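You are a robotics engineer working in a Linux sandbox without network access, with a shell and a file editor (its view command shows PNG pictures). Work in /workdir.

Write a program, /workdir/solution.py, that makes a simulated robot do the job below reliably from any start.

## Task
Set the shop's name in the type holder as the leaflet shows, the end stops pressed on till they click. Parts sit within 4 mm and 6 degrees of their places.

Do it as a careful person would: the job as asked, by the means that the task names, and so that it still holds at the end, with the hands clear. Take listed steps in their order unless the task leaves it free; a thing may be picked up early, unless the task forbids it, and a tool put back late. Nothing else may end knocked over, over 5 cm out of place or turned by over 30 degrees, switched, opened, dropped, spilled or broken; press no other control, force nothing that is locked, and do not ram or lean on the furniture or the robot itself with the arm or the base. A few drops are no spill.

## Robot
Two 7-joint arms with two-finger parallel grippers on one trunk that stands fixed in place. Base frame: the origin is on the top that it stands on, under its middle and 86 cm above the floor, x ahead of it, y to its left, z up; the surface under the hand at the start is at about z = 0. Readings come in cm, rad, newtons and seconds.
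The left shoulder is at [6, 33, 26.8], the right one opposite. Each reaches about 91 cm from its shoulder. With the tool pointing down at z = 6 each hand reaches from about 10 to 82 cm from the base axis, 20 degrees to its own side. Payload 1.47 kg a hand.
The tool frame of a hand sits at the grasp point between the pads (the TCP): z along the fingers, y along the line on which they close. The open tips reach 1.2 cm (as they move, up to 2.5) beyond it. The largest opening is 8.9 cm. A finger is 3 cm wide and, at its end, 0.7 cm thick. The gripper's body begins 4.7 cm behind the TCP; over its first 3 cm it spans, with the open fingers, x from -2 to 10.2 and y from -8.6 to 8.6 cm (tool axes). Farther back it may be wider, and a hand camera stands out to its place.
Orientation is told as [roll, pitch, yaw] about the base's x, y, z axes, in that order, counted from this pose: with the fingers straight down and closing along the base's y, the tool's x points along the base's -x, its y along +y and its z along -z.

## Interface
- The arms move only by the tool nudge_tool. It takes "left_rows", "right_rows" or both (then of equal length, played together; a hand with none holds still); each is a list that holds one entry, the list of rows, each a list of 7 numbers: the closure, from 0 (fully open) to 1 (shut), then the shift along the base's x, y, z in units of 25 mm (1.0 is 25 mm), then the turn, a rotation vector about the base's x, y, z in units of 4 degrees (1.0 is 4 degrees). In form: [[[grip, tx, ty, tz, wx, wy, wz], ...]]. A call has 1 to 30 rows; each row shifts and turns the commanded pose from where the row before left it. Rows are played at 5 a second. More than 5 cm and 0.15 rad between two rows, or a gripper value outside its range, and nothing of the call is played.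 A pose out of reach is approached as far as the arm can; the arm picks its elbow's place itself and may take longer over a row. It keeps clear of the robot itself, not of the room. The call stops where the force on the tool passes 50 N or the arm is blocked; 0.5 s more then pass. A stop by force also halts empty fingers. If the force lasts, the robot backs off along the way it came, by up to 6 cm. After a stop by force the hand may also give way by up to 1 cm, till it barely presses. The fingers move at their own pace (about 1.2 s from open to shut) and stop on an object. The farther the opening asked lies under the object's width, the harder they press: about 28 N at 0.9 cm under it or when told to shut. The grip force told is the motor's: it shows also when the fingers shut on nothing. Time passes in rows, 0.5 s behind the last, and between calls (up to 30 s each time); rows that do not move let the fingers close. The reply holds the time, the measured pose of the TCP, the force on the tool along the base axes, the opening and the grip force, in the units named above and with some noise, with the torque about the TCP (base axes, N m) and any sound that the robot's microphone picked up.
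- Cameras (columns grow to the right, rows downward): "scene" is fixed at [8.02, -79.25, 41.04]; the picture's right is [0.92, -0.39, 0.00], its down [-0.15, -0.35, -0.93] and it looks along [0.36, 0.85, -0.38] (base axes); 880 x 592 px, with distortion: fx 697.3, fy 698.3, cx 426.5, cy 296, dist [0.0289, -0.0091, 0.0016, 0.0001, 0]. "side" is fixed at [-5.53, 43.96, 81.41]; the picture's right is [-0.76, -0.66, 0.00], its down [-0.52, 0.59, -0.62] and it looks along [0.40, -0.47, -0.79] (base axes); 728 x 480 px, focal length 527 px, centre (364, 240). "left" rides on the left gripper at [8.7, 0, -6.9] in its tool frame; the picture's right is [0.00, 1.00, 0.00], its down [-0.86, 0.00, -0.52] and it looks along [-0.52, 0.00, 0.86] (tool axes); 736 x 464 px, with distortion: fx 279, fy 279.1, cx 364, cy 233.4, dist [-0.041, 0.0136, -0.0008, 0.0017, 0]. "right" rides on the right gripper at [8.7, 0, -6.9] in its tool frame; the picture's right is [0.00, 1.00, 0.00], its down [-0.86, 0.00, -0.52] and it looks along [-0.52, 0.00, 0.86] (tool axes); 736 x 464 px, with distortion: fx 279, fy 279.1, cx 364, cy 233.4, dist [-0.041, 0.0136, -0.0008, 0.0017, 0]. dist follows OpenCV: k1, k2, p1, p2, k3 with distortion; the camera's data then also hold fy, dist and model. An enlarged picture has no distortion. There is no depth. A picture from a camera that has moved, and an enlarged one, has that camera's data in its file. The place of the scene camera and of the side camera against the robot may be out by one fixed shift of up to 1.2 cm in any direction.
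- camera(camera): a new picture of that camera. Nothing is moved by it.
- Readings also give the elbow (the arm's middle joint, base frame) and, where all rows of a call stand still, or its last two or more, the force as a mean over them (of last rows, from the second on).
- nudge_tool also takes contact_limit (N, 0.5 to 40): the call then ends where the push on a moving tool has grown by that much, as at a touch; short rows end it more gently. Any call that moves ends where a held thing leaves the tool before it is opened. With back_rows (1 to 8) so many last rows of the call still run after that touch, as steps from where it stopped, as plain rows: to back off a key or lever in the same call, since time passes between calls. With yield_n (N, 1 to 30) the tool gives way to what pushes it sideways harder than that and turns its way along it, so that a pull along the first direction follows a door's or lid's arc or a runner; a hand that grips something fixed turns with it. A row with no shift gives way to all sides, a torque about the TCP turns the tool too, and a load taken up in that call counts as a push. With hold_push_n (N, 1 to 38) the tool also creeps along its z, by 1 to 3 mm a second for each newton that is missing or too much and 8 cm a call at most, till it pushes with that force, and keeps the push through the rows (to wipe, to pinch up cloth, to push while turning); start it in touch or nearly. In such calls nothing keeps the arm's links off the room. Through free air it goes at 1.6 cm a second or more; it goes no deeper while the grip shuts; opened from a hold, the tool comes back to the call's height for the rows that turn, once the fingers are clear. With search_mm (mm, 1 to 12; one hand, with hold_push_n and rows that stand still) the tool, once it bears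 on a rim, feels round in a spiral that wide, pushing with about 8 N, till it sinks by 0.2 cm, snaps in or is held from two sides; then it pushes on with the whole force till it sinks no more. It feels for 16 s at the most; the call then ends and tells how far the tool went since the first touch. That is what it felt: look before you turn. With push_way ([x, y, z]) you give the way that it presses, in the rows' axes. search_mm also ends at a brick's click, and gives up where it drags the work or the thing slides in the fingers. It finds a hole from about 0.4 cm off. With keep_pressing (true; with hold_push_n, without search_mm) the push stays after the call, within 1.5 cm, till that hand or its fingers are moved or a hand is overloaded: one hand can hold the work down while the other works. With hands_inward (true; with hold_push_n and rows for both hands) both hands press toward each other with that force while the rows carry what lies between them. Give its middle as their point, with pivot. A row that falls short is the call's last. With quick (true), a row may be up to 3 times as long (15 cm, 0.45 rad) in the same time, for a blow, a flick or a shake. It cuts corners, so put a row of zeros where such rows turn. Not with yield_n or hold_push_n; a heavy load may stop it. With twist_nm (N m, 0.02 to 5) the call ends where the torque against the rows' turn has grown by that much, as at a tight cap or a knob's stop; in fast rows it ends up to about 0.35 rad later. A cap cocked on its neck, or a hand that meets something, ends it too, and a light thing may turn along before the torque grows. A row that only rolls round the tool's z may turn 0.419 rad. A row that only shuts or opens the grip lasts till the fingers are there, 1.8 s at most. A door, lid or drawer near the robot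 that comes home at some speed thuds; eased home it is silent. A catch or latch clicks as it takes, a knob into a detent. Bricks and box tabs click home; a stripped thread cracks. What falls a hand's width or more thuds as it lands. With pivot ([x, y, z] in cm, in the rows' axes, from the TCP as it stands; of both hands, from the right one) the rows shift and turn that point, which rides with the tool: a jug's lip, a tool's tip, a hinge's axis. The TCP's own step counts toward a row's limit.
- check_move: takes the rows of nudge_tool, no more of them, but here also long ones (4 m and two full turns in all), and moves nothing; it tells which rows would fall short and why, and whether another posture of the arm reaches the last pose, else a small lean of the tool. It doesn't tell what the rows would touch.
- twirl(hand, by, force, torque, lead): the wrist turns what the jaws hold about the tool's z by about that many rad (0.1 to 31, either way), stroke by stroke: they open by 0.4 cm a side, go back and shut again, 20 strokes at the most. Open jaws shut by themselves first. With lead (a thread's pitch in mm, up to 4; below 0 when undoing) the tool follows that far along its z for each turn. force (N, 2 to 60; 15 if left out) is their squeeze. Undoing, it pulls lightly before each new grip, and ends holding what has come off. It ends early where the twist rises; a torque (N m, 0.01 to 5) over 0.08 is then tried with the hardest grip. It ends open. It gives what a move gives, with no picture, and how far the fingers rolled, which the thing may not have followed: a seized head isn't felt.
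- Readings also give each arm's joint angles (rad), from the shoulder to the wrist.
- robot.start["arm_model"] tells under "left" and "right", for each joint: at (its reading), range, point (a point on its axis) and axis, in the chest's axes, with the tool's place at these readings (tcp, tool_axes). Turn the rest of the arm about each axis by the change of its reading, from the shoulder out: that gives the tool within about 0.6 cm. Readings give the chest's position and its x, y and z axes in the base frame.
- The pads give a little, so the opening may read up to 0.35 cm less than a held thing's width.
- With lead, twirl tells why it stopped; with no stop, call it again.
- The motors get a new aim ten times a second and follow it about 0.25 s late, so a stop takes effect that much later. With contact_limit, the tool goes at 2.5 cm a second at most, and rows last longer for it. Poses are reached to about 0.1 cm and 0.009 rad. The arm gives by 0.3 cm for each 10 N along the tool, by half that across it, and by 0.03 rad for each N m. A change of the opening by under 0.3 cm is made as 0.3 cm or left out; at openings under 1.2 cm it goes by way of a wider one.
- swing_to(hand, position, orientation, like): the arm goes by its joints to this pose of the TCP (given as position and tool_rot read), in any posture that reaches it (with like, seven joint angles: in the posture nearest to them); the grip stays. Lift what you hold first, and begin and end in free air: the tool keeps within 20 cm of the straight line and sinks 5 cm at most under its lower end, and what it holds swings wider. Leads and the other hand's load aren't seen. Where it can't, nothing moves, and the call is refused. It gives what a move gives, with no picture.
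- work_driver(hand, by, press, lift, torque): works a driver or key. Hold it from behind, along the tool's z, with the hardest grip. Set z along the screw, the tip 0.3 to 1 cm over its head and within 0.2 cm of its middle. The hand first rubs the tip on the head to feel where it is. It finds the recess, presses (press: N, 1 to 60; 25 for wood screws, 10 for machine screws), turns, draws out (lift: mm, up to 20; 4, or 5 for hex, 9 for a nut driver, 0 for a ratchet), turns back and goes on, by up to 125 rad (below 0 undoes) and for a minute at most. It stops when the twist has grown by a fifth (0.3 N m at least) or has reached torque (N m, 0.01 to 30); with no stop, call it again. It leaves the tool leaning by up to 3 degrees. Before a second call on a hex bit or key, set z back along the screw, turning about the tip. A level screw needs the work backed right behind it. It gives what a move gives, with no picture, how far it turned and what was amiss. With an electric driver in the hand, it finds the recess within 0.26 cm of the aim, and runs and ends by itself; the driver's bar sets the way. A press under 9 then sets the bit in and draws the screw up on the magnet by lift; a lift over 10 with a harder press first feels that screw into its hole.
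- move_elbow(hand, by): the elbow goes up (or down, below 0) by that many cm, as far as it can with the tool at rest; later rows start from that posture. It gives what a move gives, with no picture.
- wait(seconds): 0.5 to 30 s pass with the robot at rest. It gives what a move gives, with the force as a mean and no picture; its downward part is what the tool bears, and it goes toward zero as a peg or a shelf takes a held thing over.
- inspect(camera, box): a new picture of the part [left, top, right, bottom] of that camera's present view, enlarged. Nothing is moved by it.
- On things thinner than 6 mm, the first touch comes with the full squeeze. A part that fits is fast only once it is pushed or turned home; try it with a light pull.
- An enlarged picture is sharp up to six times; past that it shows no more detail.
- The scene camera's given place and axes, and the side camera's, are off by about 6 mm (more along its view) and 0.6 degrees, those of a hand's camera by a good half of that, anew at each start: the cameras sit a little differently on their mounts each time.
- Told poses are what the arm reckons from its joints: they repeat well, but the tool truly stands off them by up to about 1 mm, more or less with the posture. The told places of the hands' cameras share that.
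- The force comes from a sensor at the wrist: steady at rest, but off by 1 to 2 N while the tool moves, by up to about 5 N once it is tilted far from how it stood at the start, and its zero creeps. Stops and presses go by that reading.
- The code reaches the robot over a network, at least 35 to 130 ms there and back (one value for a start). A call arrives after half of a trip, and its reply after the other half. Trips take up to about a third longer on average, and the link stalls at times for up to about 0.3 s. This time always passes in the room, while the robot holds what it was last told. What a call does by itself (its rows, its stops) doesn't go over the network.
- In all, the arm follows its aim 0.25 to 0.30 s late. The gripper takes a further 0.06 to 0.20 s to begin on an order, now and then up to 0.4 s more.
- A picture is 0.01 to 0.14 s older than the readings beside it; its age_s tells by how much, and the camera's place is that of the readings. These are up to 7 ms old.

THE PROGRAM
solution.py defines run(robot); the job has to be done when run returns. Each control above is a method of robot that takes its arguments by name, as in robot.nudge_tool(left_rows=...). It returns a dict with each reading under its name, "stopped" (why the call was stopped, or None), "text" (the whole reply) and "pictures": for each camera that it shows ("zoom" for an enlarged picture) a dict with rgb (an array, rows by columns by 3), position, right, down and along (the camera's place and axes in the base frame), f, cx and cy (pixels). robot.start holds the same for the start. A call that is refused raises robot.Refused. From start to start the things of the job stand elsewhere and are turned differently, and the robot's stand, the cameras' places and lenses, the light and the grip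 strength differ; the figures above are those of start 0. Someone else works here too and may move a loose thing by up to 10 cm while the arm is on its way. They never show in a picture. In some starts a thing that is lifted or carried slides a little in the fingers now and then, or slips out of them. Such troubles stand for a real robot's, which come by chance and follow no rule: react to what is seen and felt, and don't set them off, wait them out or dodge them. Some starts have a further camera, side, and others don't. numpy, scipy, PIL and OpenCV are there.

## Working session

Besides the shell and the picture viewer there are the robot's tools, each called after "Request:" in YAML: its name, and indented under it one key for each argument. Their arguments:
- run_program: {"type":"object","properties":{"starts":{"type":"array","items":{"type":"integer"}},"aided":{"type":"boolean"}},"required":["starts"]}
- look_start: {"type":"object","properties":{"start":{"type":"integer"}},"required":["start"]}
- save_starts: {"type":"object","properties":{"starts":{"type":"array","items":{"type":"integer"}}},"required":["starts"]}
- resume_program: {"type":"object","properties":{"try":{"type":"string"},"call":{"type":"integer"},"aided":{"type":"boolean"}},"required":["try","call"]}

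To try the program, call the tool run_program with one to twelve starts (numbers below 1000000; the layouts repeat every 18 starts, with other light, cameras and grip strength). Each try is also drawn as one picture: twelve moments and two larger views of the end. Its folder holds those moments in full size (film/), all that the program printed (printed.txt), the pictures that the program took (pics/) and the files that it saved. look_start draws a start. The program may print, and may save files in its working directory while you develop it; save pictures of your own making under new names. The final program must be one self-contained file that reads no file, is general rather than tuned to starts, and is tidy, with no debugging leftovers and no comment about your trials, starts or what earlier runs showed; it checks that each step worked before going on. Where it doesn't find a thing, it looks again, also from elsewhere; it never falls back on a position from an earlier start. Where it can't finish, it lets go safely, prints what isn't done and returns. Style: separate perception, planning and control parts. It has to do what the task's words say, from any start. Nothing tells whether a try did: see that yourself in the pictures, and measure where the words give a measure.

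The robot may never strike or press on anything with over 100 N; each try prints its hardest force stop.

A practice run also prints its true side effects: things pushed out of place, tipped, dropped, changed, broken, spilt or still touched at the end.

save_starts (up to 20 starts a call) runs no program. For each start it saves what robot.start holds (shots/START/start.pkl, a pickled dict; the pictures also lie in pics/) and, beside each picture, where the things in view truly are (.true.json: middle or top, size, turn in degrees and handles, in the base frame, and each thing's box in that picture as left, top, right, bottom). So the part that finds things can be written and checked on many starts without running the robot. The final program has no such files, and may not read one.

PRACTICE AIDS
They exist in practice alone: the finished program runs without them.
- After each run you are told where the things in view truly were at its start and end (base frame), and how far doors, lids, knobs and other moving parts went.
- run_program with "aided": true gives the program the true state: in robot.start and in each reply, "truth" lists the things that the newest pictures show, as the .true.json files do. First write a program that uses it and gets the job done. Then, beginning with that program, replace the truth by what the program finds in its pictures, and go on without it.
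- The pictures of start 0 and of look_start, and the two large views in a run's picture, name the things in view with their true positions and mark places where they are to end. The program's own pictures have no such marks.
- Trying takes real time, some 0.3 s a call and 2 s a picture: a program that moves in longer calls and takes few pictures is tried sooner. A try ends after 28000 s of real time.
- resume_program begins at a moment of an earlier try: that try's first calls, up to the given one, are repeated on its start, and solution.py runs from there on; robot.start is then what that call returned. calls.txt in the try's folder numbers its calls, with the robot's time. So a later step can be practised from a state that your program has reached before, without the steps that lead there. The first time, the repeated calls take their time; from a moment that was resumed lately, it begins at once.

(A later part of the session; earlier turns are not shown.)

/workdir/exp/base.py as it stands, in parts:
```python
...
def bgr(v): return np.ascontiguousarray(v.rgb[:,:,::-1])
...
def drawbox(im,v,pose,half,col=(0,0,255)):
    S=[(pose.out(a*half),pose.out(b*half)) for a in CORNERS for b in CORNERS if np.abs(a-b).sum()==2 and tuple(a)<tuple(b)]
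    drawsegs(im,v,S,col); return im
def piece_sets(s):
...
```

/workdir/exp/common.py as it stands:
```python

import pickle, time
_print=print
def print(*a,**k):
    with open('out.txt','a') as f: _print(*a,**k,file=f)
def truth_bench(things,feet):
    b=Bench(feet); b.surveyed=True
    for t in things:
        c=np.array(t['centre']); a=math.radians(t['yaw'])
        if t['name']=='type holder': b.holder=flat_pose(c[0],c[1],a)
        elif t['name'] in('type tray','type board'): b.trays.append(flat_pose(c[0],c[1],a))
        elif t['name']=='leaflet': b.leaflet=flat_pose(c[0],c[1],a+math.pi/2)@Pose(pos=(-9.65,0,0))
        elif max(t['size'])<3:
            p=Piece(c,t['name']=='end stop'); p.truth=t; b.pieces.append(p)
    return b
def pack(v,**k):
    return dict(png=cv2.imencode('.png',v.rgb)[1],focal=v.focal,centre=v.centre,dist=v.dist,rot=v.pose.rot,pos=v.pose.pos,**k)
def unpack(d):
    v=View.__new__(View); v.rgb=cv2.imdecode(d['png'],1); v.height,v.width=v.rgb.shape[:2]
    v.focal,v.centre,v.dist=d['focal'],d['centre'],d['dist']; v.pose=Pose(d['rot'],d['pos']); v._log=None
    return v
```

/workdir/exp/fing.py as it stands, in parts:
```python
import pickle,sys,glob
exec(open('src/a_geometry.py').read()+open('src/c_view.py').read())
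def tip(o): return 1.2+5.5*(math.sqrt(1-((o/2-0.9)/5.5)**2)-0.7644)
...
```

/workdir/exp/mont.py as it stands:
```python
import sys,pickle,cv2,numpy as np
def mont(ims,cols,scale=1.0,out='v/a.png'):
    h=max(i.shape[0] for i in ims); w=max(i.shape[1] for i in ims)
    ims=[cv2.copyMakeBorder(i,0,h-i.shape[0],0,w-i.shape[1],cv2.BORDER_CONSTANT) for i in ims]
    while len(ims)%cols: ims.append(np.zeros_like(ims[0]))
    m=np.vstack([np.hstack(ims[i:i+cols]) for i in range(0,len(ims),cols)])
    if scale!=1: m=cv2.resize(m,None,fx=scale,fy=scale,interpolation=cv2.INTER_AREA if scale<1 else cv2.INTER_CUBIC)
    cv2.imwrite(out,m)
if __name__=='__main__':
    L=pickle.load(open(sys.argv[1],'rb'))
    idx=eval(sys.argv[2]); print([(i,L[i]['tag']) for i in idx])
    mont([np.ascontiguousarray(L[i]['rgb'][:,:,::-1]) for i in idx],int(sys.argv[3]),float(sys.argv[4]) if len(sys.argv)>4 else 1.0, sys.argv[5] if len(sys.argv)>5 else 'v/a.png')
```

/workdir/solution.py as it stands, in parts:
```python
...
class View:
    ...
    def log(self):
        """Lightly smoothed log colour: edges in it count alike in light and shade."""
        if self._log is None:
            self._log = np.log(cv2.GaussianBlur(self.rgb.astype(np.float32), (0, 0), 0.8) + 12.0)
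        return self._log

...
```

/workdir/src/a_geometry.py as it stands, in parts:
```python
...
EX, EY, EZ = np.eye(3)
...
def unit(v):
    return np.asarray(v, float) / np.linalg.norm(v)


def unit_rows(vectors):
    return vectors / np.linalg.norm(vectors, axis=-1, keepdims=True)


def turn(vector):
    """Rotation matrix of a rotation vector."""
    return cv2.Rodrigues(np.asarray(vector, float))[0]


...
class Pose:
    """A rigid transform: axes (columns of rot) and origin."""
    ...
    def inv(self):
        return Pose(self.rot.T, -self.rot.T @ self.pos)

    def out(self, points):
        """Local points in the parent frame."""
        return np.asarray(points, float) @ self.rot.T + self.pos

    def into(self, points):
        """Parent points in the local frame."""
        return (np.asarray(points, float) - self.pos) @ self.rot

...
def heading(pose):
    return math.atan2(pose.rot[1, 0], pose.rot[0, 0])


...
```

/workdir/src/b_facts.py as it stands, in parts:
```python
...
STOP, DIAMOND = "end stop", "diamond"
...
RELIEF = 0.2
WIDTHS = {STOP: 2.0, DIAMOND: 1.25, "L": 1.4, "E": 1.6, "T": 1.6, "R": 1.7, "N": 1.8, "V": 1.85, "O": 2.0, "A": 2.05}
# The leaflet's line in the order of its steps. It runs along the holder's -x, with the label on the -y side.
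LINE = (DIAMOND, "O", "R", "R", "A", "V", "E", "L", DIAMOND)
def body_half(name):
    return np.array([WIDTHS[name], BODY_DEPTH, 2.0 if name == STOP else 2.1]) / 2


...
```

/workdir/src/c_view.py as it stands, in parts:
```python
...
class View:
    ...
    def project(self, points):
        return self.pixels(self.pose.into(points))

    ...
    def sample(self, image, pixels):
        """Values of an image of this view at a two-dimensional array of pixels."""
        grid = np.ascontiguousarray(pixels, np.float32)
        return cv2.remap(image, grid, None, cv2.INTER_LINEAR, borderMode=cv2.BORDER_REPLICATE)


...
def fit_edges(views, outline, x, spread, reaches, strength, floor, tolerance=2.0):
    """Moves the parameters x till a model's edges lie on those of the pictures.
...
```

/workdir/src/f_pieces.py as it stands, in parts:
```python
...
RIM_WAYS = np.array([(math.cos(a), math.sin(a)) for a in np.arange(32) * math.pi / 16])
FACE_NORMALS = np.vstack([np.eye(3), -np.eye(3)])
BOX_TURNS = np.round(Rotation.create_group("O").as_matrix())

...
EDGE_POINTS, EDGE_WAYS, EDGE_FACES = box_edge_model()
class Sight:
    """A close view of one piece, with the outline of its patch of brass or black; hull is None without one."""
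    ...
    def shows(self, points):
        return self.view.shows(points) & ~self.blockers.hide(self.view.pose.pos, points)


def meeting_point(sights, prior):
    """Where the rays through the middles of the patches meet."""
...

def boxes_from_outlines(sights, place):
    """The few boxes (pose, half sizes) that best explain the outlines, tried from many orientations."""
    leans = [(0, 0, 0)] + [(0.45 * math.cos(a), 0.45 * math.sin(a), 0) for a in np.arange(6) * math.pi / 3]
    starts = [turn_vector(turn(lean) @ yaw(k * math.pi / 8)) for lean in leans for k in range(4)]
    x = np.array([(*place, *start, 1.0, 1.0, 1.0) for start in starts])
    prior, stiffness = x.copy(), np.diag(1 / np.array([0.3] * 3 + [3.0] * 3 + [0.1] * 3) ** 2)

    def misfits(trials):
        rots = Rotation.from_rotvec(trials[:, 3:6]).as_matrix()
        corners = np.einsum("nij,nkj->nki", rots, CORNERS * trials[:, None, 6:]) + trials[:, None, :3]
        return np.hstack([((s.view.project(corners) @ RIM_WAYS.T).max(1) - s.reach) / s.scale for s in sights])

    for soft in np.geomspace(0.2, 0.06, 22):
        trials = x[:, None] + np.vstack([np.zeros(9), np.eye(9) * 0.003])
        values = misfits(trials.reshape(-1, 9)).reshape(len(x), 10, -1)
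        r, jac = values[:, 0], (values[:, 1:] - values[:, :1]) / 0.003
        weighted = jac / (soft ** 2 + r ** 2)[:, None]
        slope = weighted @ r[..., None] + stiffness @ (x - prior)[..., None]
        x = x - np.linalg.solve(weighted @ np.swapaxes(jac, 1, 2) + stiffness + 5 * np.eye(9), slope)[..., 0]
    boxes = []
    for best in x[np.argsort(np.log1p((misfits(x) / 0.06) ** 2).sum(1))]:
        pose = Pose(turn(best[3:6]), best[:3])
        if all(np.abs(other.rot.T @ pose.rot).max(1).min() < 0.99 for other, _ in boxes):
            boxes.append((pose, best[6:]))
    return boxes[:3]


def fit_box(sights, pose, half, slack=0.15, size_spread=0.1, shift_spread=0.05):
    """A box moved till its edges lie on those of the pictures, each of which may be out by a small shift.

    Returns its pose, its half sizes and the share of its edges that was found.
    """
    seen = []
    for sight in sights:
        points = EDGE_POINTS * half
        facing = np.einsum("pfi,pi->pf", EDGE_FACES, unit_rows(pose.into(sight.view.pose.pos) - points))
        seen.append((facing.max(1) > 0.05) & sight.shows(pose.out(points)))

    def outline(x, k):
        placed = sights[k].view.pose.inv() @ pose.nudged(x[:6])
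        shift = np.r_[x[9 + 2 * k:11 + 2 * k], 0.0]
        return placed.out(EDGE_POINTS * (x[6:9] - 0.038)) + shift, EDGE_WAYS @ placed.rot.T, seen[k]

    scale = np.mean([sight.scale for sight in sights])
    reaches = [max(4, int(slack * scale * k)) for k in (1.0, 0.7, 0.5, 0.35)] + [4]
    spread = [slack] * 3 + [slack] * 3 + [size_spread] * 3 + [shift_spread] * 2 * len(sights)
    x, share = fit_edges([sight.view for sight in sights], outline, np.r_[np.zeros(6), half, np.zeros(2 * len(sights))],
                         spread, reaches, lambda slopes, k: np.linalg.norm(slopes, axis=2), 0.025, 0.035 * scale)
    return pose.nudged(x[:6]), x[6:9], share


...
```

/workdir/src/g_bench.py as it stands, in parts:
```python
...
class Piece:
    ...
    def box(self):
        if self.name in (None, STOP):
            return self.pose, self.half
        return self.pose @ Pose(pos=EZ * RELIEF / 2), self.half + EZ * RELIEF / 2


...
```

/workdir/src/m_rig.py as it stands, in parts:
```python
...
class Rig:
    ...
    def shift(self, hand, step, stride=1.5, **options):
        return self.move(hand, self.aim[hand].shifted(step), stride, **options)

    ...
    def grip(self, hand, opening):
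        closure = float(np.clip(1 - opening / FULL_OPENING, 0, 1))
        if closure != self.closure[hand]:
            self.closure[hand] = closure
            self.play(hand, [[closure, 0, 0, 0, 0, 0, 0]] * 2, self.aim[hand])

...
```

View /workdir/v/a.png

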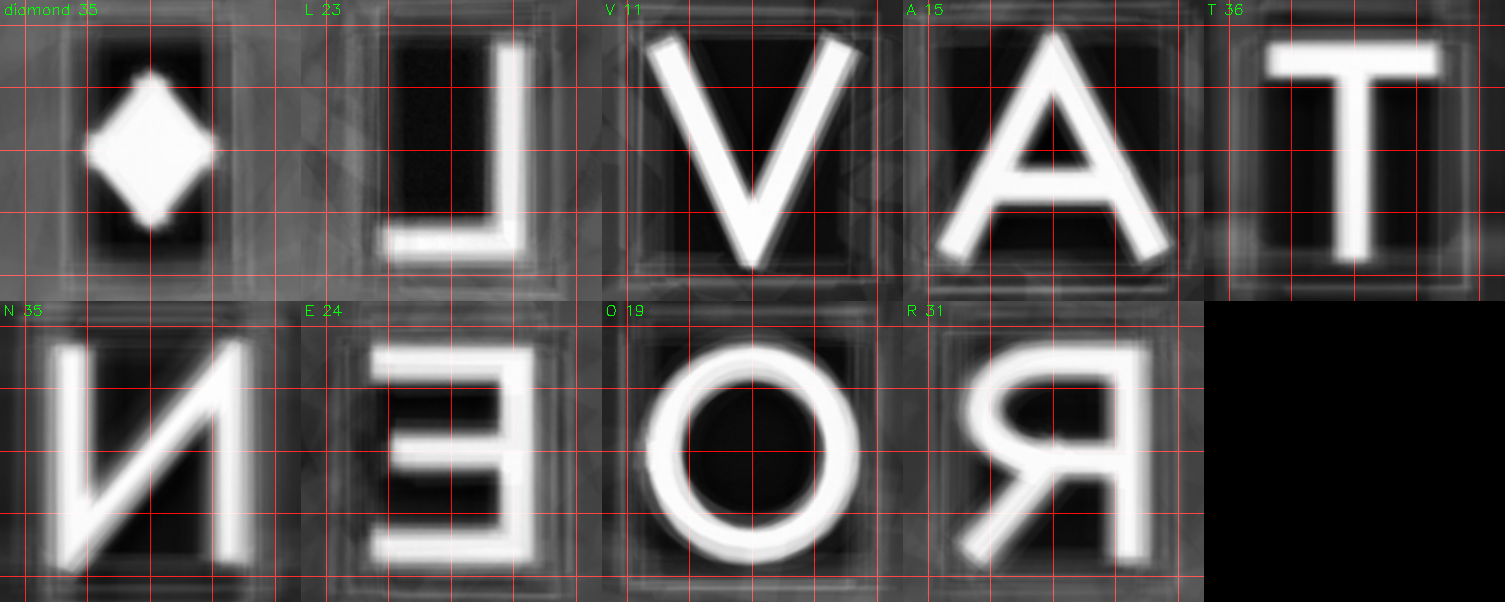

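```bash
cd /workdir && python3 - <<'E'
s=open('src/b_facts.py').read()
s=s.replace('''WIDTHS = {STOP: 2.0, DIAMOND: 1.25, "L": 1.4, "E": 1.6, "T": 1.6, "R": 1.7, "N": 1.8, "V": 1.85, "O": 2.0, "A": 2.05}
''','''WIDTHS = {STOP: 2.0, DIAMOND: 1.25, "L": 1.4, "E": 1.58, "T": 1.62, "R": 1.7, "N": 1.78, "V": 1.85, "O": 1.95, "A": 2.05}
STOP_SEAM = 0.26
STROKE_WIDTH = 0.27
STROKES = {
    DIAMOND: [[(0, 0.47), (0.38, 0), (0, -0.47), (-0.38, 0), (0, 0.47), (0, -0.47)], [(0.1, 0.2), (0.1, -0.2)],
              [(-0.1, 0.2), (-0.1, -0.2)]],
    "L": [[(0.47, 0.76), (0.47, -0.75), (-0.48, -0.75)]],
    "E": [[(-0.53, 0.71), (0.52, 0.71), (0.52, -0.76), (-0.53, -0.76)], [(-0.38, 0), (0.52, 0)]],
    "T": [[(-0.58, 0.73), (0.58, 0.73)], [(0, 0.73), (0, -0.78)]],
    "R": [[(0.62, -0.78), (0.62, 0.72), (-0.1, 0.72), (-0.42, 0.6), (-0.56, 0.33), (-0.42, 0.05), (-0.1, -0.06),
           (0.62, -0.06)], [(0, -0.1), (-0.58, -0.76)]],
    "N": [[(-0.63, 0.76), (-0.63, -0.78), (0.63, 0.76), (0.63, -0.78)]],
    "V": [[(-0.68, 0.77), (0, -0.78), (0.68, 0.77)]],
    "O": [[(0.72 * math.cos(k * math.pi / 12), 0.74 * math.sin(k * math.pi / 12) - 0.02) for k in range(25)]],
    "A": [[(-0.77, -0.77), (0, 0.8), (0.77, -0.77)], [(-0.5, -0.29), (0.5, -0.29)]],
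}
SAME_UPSIDE_DOWN = (STOP, DIAMOND, "O", "N")
''')
open('src/b_facts.py','w').write(s)
s=open('src/f_pieces.py').read()
i=s.index('def fit_box(')
s=s[:i]+'''@functools.cache
def glyph_image(name, step, extent):
    """A letter as seen from straight ahead; rows run up y."""
    size = 2 * np.round(np.array(extent) / step).astype(int) + 1
    image = np.zeros(size[::-1] * 8, np.uint8)
    lines = [np.round((np.array(line) / step + size / 2) * 8 - 0.5).astype(np.int32) for line in STROKES[name]]
    cv2.polylines(image, lines, False, 255, int(round(8 * STROKE_WIDTH / step)))
    return cv2.resize(image, tuple(size), interpolation=cv2.INTER_AREA).astype(np.float32) / 255


@functools.cache
def glyph_edges(name):
    """Points (x, y) on a letter's outline and their directions."""
    image = (glyph_image(name, 0.01, (1.2, 1.2)) > 0.5).astype(np.uint8)
    rings = [ring[:, 0] / 100 - 1.2 for ring in cv2.findContours(image, cv2.RETR_LIST, cv2.CHAIN_APPROX_NONE)[0]]
    ways = [np.roll(ring, -5, 0) - np.roll(ring, 5, 0) for ring in rings]
    return np.vstack(rings)[::16], unit_rows(np.vstack(ways)[::16])


def piece_edges(sight, pose, half, name):
    """A piece's edge points as shares of its half sizes, their directions and which of them this sight shows."""
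    points, ways, eye = EDGE_POINTS * half, EDGE_WAYS, pose.into(sight.view.pose.pos)
    seen = np.einsum("pfi,pi->pf", EDGE_FACES, unit_rows(eye - points)).max(1) > 0.05
    if name == STOP:
        points[points[:, 2] > STOP_SEAM, 1] *= 0.96
    elif name is not None and eye[2] > half[2] + 1:
        outline, along = glyph_edges(name)
        for level in half[2] + np.array([0.0, 0.5, 1.0]) * RELIEF:
            through = (points + (eye - points) * ((level - points[:, 2:]) / (eye[2] - points[:, 2:])))[:, :2]
            seen &= np.linalg.norm(through[:, None] - outline, axis=2).min(1) > 0.11
        points = np.vstack([points, np.c_[outline, np.full(len(outline), half[2] + RELIEF + BEVEL)]])
        ways = np.vstack([ways, np.c_[along, np.zeros(len(along))]])
        seen = np.r_[seen, np.full(len(outline), facing(sight, pose, half) > 0.4)]
        points[len(EDGE_POINTS):, :2] *= half[:2] / (half[:2] - BEVEL)
    return points / half, ways, seen & sight.shows(pose.out(points))


def fit_box(sights, pose, half, name=None, slack=0.15, size_spread=0.1, shift_spread=0.05, freedom=np.ones(6)):
    """A box moved till its edges lie on those of the pictures, each of which may be out by a small shift.

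    freedom scales how far it may shift along and turn about its own axes. Returns its pose, its half
    sizes and the share of its edges that was found.
    """
    models = [piece_edges(sight, pose, half, name) for sight in sights]
    to_camera = [sight.view.pose.inv() @ pose for sight in sights]

    def outline(x, k):
        points, ways, seen = models[k]
        placed = to_camera[k] @ Pose(turn(x[3:6]), x[:3])
        return placed.out(points * (x[6:9] - BEVEL)) + (*x[9 + 2 * k:11 + 2 * k], 0.0), ways @ placed.rot.T, seen

    scale = np.mean([sight.scale for sight in sights])
    reaches = [max(4, int(slack * scale * k)) for k in (1.0, 0.7, 0.45, 0.3)] + [4]
    spread = [*(slack * np.asarray(freedom)), *[size_spread] * 3, *[shift_spread] * 2 * len(sights)]
    x, share = fit_edges([sight.view for sight in sights], outline, np.r_[np.zeros(6), half, np.zeros(2 * len(sights))],
                         spread, reaches, lambda slopes, k: np.linalg.norm(slopes, axis=2), 0.025, 0.04 * scale)
    return pose @ Pose(turn(x[3:6]), x[:3]), x[6:9], share


def facing(sight, pose, half):
    """The cosine of the angle under which a sight sees the +z face of a box."""
    return unit(pose.into(sight.view.pose.pos) - EZ * half[2])[2]


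def face_patch(sight, pose, level, image, extent, step):
    """An image on the plane z = level of a pose, as seen from straight ahead; rows run up y."""
    x, y = np.meshgrid(*(np.arange(-round(e / step), round(e / step) + 1) * step for e in extent))
    points = pose.out(np.dstack([x, y, np.full(x.shape, level)]))
    return sight.view.sample(image.astype(np.float32), sight.view.project(points))


def face_sights(sights, pose, half):
    """The sights that show the +z face of a box, each with a weight."""
    points = pose.out([(0.7 * x * half[0], 0.7 * y * half[1], half[2] + 0.05) for x in (-1, 0, 1) for y in (-1, 0, 1)])
    weights = [min(1.0, (facing(sight, pose, half) - 0.2) / 0.35) for sight in sights]
    weights = [w * np.clip(3 * sight.shows(points).mean() - 1.5, 0, 1) for sight, w in zip(sights, weights) if w > 0]
    return [(s, w) for s, w in zip([s for s in sights if facing(s, pose, half) > 0.2], weights) if w > 0.05]


def letter_scores(shown, pose, half):
    """How well each letter, the right way up, explains the +z face of a box."""
    scores = dict.fromkeys(STROKES, 0.0)
    trust = min(1.0, sum(weight for _, weight in shown)) / max(sum(weight for _, weight in shown), 1e-6)
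    for sight, weight in shown:
        bare = face_patch(sight, pose, half[2], sight.colours.brass, 0.8 * half[:2], 0.1).mean()
        for name in STROKES:
            match = 0.0
            if bare < 0.85:
                extent = (round(WIDTHS[name] / 2 - 0.04, 2), 1.0)
                patch = face_patch(sight, pose, half[2] + RELIEF, sight.view.log[..., 1], np.add(extent, 0.16), 0.04)
                match = cv2.matchTemplate(patch, glyph_image(name, 0.04, extent), cv2.TM_CCOEFF_NORMED).max()
            scores[name] += trust * weight * 20 * (match - 0.45)
    return scores


def stop_marks(shown, pose, half):
    """Evidence for a hole in the +z face of a box, and for a seam across that face on its +y side."""
    hole = seam = 0.0
    for sight, weight in shown:
        patch = face_patch(sight, pose, half[2], sight.view.log[..., 1], (0.8, 0.8), 0.02)
        radius = np.hypot(*np.meshgrid(*[np.linspace(-0.8, 0.8, 81)] * 2))
        around = np.percentile(patch[(radius > 0.5) & (radius < 0.7)], 30)
        hole += weight * np.clip((around - np.percentile(patch[radius < 0.28], 40)) / 0.06 - 2, -2, 5)
        ridge = np.abs(np.convolve(patch.mean(1), (-1, -1, 2, 2, -1, -1), "same"))[4:-4] / 4
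        line = ridge[np.abs(np.linspace(-0.72, 0.72, 73) - STOP_SEAM) < 0.11].max()
        seam += weight * np.clip(line / (np.percentile(ridge, 70) + 0.002) / 1.5 - 2, -1, 3)
    return hole, seam


class Reading:
    """What a piece is and how it lies, from all its sights.

    share tells how well its box fits. sure is False while the face that settles its name or its way up
    has not been seen; wanted is then the direction from which that face would show.
    """

    def __init__(self, sights, place, dark):
        boxes = boxes_from_outlines(sights, meeting_point(sights, place), 0.02 if dark else 0.1)
        fits = [fit_box(sights, *box, size_spread=0.015 if dark else 0.1) for box in boxes]
        pose, half, self.share = max(fits, key=lambda fit: fit[2])
        turned = [(pose @ Pose(rot), np.abs(rot.T) @ half) for rot in BOX_TURNS]
        shown = [face_sights(sights, *box) for box in turned]
        options = self._stop_options(turned, shown) if dark else self._letter_options(turned, shown)
        options = [(score - 0.8 * np.log1p(((turned[k][1] - body_half(name)) / 0.025) ** 2).sum(), name, k)
                   for score, name, k in options]
        score, self.name, best = max(options)
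        pose = turned[best][0]
        rival = max(s for s, name, k in options if name != self.name or not self._same(pose, turned[k][0]))
        seen = sum(weight for _, weight in shown[best])
        self.margin = score - rival
        self.sure = self.margin > 2.0 and (dark or (seen > 0.4 and score > 0))
        self.wanted = pose.rot[:, 2] * (-1 if dark else 1)
        self.pose, _, self.share = fit_box(sights, pose, body_half(self.name), self.name, 0.12, 0.001)

    def _same(self, pose, other):
        """Whether two orientations agree; a near-square outline is settled later, in the grip."""
        axes = np.diag(pose.rot.T @ other.rot)
        return axes[2] > 0.5 and (self.name in (STOP, "O") or axes[1] > 0.5
                                  or (axes[1] < -0.5 and self.name in SAME_UPSIDE_DOWN))

    @staticmethod
    def _letter_options(turned, shown):
        return [(score, name, k) for k, box in enumerate(turned) for name, score in letter_scores(shown[k], *box).items()]

    @staticmethod
    def _stop_options(turned, shown):
        holes, seams = np.array([stop_marks(sights, *box) for sights, box in zip(shown, turned)]).T
        ups, normals = (np.array([pose.rot[:, axis] for pose, _ in turned]) for axis in (1, 2))
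        return [(holes[normals @ top < -0.5].mean() + seams[ups @ top > 0.5].sum(), STOP, k)
                for k, top in enumerate(normals)]
'''
s=s.replace("def boxes_from_outlines(sights, place):","def boxes_from_outlines(sights, place, size_spread):").replace("[3.0] * 3 + [0.1] * 3","[3.0] * 3 + [size_spread] * 3")
s=s.replace("FACE_NORMALS = np.vstack([np.eye(3), -np.eye(3)])\n","BEVEL = 0.038\n")
s=s.replace('''    weights = [min(1.0, (facing(sight, pose, half) - 0.2) / 0.35) for sight in sights]
    weights = [w * np.clip(3 * sight.shows(points).mean() - 1.5, 0, 1) for sight, w in zip(sights, weights) if w > 0]
    return [(s, w) for s, w in zip([s for s in sights if facing(s, pose, half) > 0.2], weights) if w > 0.05]
''','''    turned_to = [(sight, min(1.0, (facing(sight, pose, half) - 0.2) / 0.35)) for sight in sights]
    return [(sight, weight * np.clip(3 * sight.shows(points).mean() - 1.5, 0, 1))
            for sight, weight in turned_to if weight > 0]
''')
open('src/f_pieces.py','w').write(s)
s=open('src/a_geometry.py').read()
open('src/a_geometry.py','w').write("import functools\n"+s)
E
cat > exp/t_read.py <<'E'
exec(open('exp/base.py').read())
rng=np.random.default_rng(0); R=[]; ims=[]
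NV=int(sys.argv[1])
for s in (eval(sys.argv[2]) if len(sys.argv)>2 else range(12)):
    for t,V,bl in piece_sets(s):
        c=np.array(t['centre']); dark=t['name']=='end stop'; c0=c+rng.normal(0,.25,3)
        t0=time.time(); S=[Sight(v,c0,dark,bl) for v in V[:NV]]; S=[x for x in S if x.hull is not None]
        r=Reading(S,c0,dark); pose=r.pose
        name={'end stop':STOP,'diamond type':DIAMOND}.get(t['name']) or t['name'][7].upper()
        e=pose.out(EZ*(0 if dark else .1))-c; dt=np.degrees(np.arccos(pose.rot[2,2]))-t['tilt']
        m=180 if name in SAME_UPSIDE_DOWN else 360
        dy=(np.degrees(heading(pose))-t['yaw']+m/2)%m-m/2 if abs(pose.rot[2,0])<.7 else 0
        R.append((s,c[1]>0,r.share,r.margin,r.sure,*e,dt,dy,time.time()-t0))
        bad=r.name!=name or abs(dt)>3 or abs(dy)>4 or r.share<.6
        if bad and (r.sure or NV>2) or (not r.sure and NV>2):
            print(s,name,'->',r.name,'sure',r.sure,'sh %.2f mg %.1f dt %.1f dy %.1f'%(r.share,r.margin,dt,dy),e,t['tilt'])
            if bad and r.sure:
              for x in S[:3]:
                im=bgr(x.view); im=(255*(im/255.)**.7).astype(np.uint8); cv2.polylines(im,[x.hull.astype(np.int32)],True,(255,255,0),1); ims.append(drawbox(im,x.view,pose,body_half(r.name))[62:402,198:538])
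A=np.array(R,float); print('share margin sure ex ey ez dt dy time'); print(np.percentile(A[:,2:],[2,10,50,90,98],axis=0)); print('sure',A[:,4].mean())
if NV>2: print(np.array([np.r_[s,h,A[(A[:,0]==s)&(A[:,1]==h),5:8].mean(0),A[(A[:,0]==s)&(A[:,1]==h),5:8].std(0)] for s in np.unique(A[:,0]) for h in(0,1)]).reshape(-1,16).round(2))
if ims: mont(ims[:24],6,.7)
E
python3 exp/t_read.py 4
```

```text
0 E -> E sure False sh 0.89 mg 0.3 dt 0.2 dy 0.0 [0.008 0.094 0.003] 90
0 R -> R sure False sh 0.93 mg 0.0 dt 89.2 dy 179.1 [0.15  0.071 0.014] 90
0 O -> O sure False sh 0.92 mg 1.8 dt -0.2 dy 0.0 [0.011 0.041 0.06 ] 90
0 end stop -> end stop sure True sh 0.69 mg 22.2 dt -0.2 dy -89.9 [ 0.042 -0.103  0.162] 27
1 diamond -> diamond sure False sh 0.95 mg 1.7 dt 89.4 dy -0.1 [-0.056  0.013  0.059] 90
1 R -> R sure False sh 0.98 mg 0.5 dt -0.7 dy 0.0 [0.091 0.046 0.018] 90
1 R -> R sure False sh 0.95 mg 0.9 dt 0.0 dy 0.0 [ 0.053 -0.045  0.051] 90
3 V -> V sure False sh 0.93 mg 0.0 dt 0.4 dy 0.0 [ 0.103 -0.093  0.124] 90
4 R -> R sure False sh 0.97 mg 1.9 dt -0.2 dy 0.4 [-0.002  0.076  0.249] 90
5 E -> E sure False sh 0.90 mg 1.3 dt 0.3 dy 0.0 [ 0.102 -0.161  0.079] 90
5 V -> V sure False sh 0.80 mg 0.0 dt -0.3 dy 0.0 [0.051 0.067 0.206] 90
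6 L -> L sure False sh 0.95 mg 0.0 dt 89.3 dy 179.8 [-0.027  0.052  0.149] 90
6 V -> V sure False sh 0.86 mg 1.6 dt -0.7 dy 0.0 [ 0.095 -0.045  0.083] 90
6 R -> R sure False sh 0.96 mg 1.3 dt -0.0 dy 0.0 [-0.029  0.038  0.163] 90
6 diamond -> diamond sure False sh 0.90 mg 1.9 dt -0.7 dy 0.0 [ 0.024 -0.057  0.247] 90
7 A -> A sure False sh 0.98 mg 1.7 dt -0.3 dy 0.3 [ 0.108 -0.151  0.147] 90
7 R -> R sure False sh 0.96 mg 0.1 dt -0.4 dy 0.0 [0.007 0.077 0.14 ] 90
8 diamond -> diamond sure False sh 0.97 mg 0.5 dt 89.9 dy -0.8 [0.061 0.01  0.122] 90
8 E -> E sure False sh 0.93 mg 0.9 dt 0.0 dy 0.0 [-0.155  0.184  0.117] 90
8 R -> R sure False sh 0.95 mg 0.5 dt 0.1 dy 0.0 [-0.072  0.011  0.086] 90
9 diamond -> diamond sure False sh 0.95 mg 3.2 dt -0.2 dy 0.0 [-0.021  0.092  0.18 ] 90
10 diamond -> diamond sure False sh 0.97 mg 0.2 dt -0.8 dy -0.5 [-0.048 -0.052  0.181] 90
10 V -> V sure False sh 0.97 mg 0.0 dt 89.7 dy -179.3 [ 0.041 -0.001  0.062] 90
10 R -> R sure False sh 0.97 mg 2.8 dt 0.2 dy 0.0 [ 0.038 -0.008  0.136] 90
11 diamond -> diamond sure False sh 1.00 mg 1.7 dt 0.9 dy 0.0 [ 0.099 -0.008  0.291] 90
11 end stop -> end stop sure True sh 0.78 mg 9.1 dt 3.9 dy 85.4 [-0.111  0.058 -0.15 ] 30
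share margin sure ex ey ez dt dy time
[[ 0.789  0.     0.    -0.172 -0.149 -0.035 -0.817 -1.129  0.205]
 [ 0.898  1.645  0.    -0.097 -0.086  0.005 -0.399 -0.54   0.223]
 [ 0.969  7.622  1.     0.01   0.002  0.119  0.515  0.     0.285]
 [ 0.99  16.203  1.     0.109  0.077  0.24   1.138  0.417  0.333]
 [ 0.997 23.433  1.     0.157  0.145  0.291 89.329  0.77   0.36 ]]
sure 0.8461538461538461
[[ 0.    0.    0.05 -0.08  0.18  0.04  0.03  0.03  0.    1.   -0.    0.03  0.09  0.07  0.04  0.06]
 [ 1.    0.   -0.    0.02  0.13  0.04  0.04  0.07  1.    1.    0.01  0.05  0.08  0.05  0.03  0.07]
 [ 2.    0.    0.06 -0.05  0.06  0.07  0.08  0.07  2.    1.   -0.02 -0.08  0.06  0.02  0.02  0.07]
 [ 3.    0.    0.06  0.06  0.21  0.05  0.03  0.04  3.    1.    0.1  -0.03  0.05  0.04  0.03  0.06]
 [ 4.    0.   -0.04  0.03  0.22  0.03  0.04  0.07  4.    1.    0.08  0.05  0.09  0.04  0.05  0.07]
 [ 5.    0.    0.08 -0.07  0.16  0.03  0.02  0.05  5.    1.   -0.01 -0.09  0.19  0.06  0.08  0.08]
 [ 6.    0.    0.04  0.02  0.2   0.06  0.04  0.06  6.    1.    0.04 -0.    0.05  0.03  0.03  0.06]
 [ 7.    0.    0.14 -0.04  0.18  0.04  0.06  0.04  7.    1.    0.01  0.    0.1   0.01  0.05  0.03]
 [ 8.    0.   -0.11 -0.01  0.11  0.06  0.05  0.03  8.    1.   -0.1   0.1   0.09  0.08  0.08  0.04]
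 [ 9.    0.   -0.06  0.04  0.18  0.03  0.05  0.07  9.    1.   -0.02  0.04  0.09  0.03  0.03  0.08]
 [10.    0.    0.04 -0.04  0.13  0.03  0.05  0.09 10.    1.   -0.06 -0.02  0.1   0.07  0.03  0.04]
 [11.    0.   -0.11  0.02 -0.02  0.01  0.03  0.07 11.    1.    0.07  0.06  0.17  0.05  0.05  0.07]]
```

```bash
cd /workdir && ls -la . src exp && wc -l src/*
```

```text
.:
total 96
drwxr-xr-x  9 agent agent  4096 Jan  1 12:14 .
drwxr-xr-x 22 root  root   4096 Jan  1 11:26 ..
drwxr-xr-x  2 agent agent  4096 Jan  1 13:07 exp
drwxr-xr-x  2 agent agent  4096 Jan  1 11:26 pics
drwxr-xr-x 23 agent agent  4096 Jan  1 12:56 runs
drwxr-xr-x 20 agent agent  4096 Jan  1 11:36 shots
-rw-r--r--  1 agent agent   143 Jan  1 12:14 show.sh
-rw-r--r--  1 agent agent 42611 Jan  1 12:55 solution.py
drwxr-xr-x  2 agent agent  4096 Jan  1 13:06 src
drwxr-xr-x  3 agent agent  4096 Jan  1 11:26 start0
-rw-r--r--  1 agent agent   738 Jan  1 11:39 tab.py
drwxr-xr-x  2 agent agent  4096 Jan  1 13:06 v

exp:
total 64
drwxr-xr-x 2 agent agent 4096 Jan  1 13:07 .
drwxr-xr-x 9 agent agent 4096 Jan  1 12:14 ..
-rw-r--r-- 1 agent agent 2569 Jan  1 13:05 base.py
-rw-r--r-- 1 agent agent 1004 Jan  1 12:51 common.py
-rw-r--r-- 1 agent agent 1376 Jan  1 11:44 e2.py
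-rw-r--r-- 1 agent agent  917 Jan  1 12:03 e3.py
-rw-r--r-- 1 agent agent 1439 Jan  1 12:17 e4.py
-rw-r--r-- 1 agent agent 1444 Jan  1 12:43 e5.py
-rw-r--r-- 1 agent agent 3268 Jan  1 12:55 e6.py
-rw-r--r-- 1 agent agent 2641 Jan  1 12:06 fing.py
-rw-r--r-- 1 agent agent 3725 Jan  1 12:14 lib.py
-rw-r--r-- 1 agent agent 1361 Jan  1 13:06 m.py
-rw-r--r-- 1 agent agent  323 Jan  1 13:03 m2.py
-rw-r--r-- 1 agent agent  827 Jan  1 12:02 mont.py
-rw-r--r-- 1 agent agent 1972 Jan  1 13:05 t_layout.py
-rw-r--r-- 1 agent agent 1710 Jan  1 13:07 t_read.py

src:
total 92
drwxr-xr-x 2 agent agent  4096 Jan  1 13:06 .
drwxr-xr-x 9 agent agent  4096 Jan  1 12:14 ..
-rw-r--r-- 1 agent agent  5438 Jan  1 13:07 a_geometry.py
-rw-r--r-- 1 agent agent  4060 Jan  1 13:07 b_facts.py
-rw-r--r-- 1 agent agent  8854 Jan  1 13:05 c_view.py
-rw-r--r-- 1 agent agent  1659 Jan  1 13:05 d_colour.py
-rw-r--r-- 1 agent agent  7350 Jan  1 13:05 e_holder.py
-rw-r--r-- 1 agent agent 13296 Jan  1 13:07 f_pieces.py
-rw-r--r-- 1 agent agent  2216 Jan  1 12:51 g_bench.py
-rw-r--r-- 1 agent agent  5863 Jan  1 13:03 h_arm.py
-rw-r--r-- 1 agent agent  6978 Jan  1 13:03 i_space.py
-rw-r--r-- 1 agent agent  1984 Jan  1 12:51 j_views.py
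-rw-r--r-- 1 agent agent  4600 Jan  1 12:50 m_rig.py
  144 src/a_geometry.py
   84 src/b_facts.py
  183 src/c_view.py
   31 src/d_colour.py
  134 src/e_holder.py
  244 src/f_pieces.py
   53 src/g_bench.py
  110 src/h_arm.py
  126 src/i_space.py
   37 src/j_views.py
   95 src/m_rig.py
 1241 total
```

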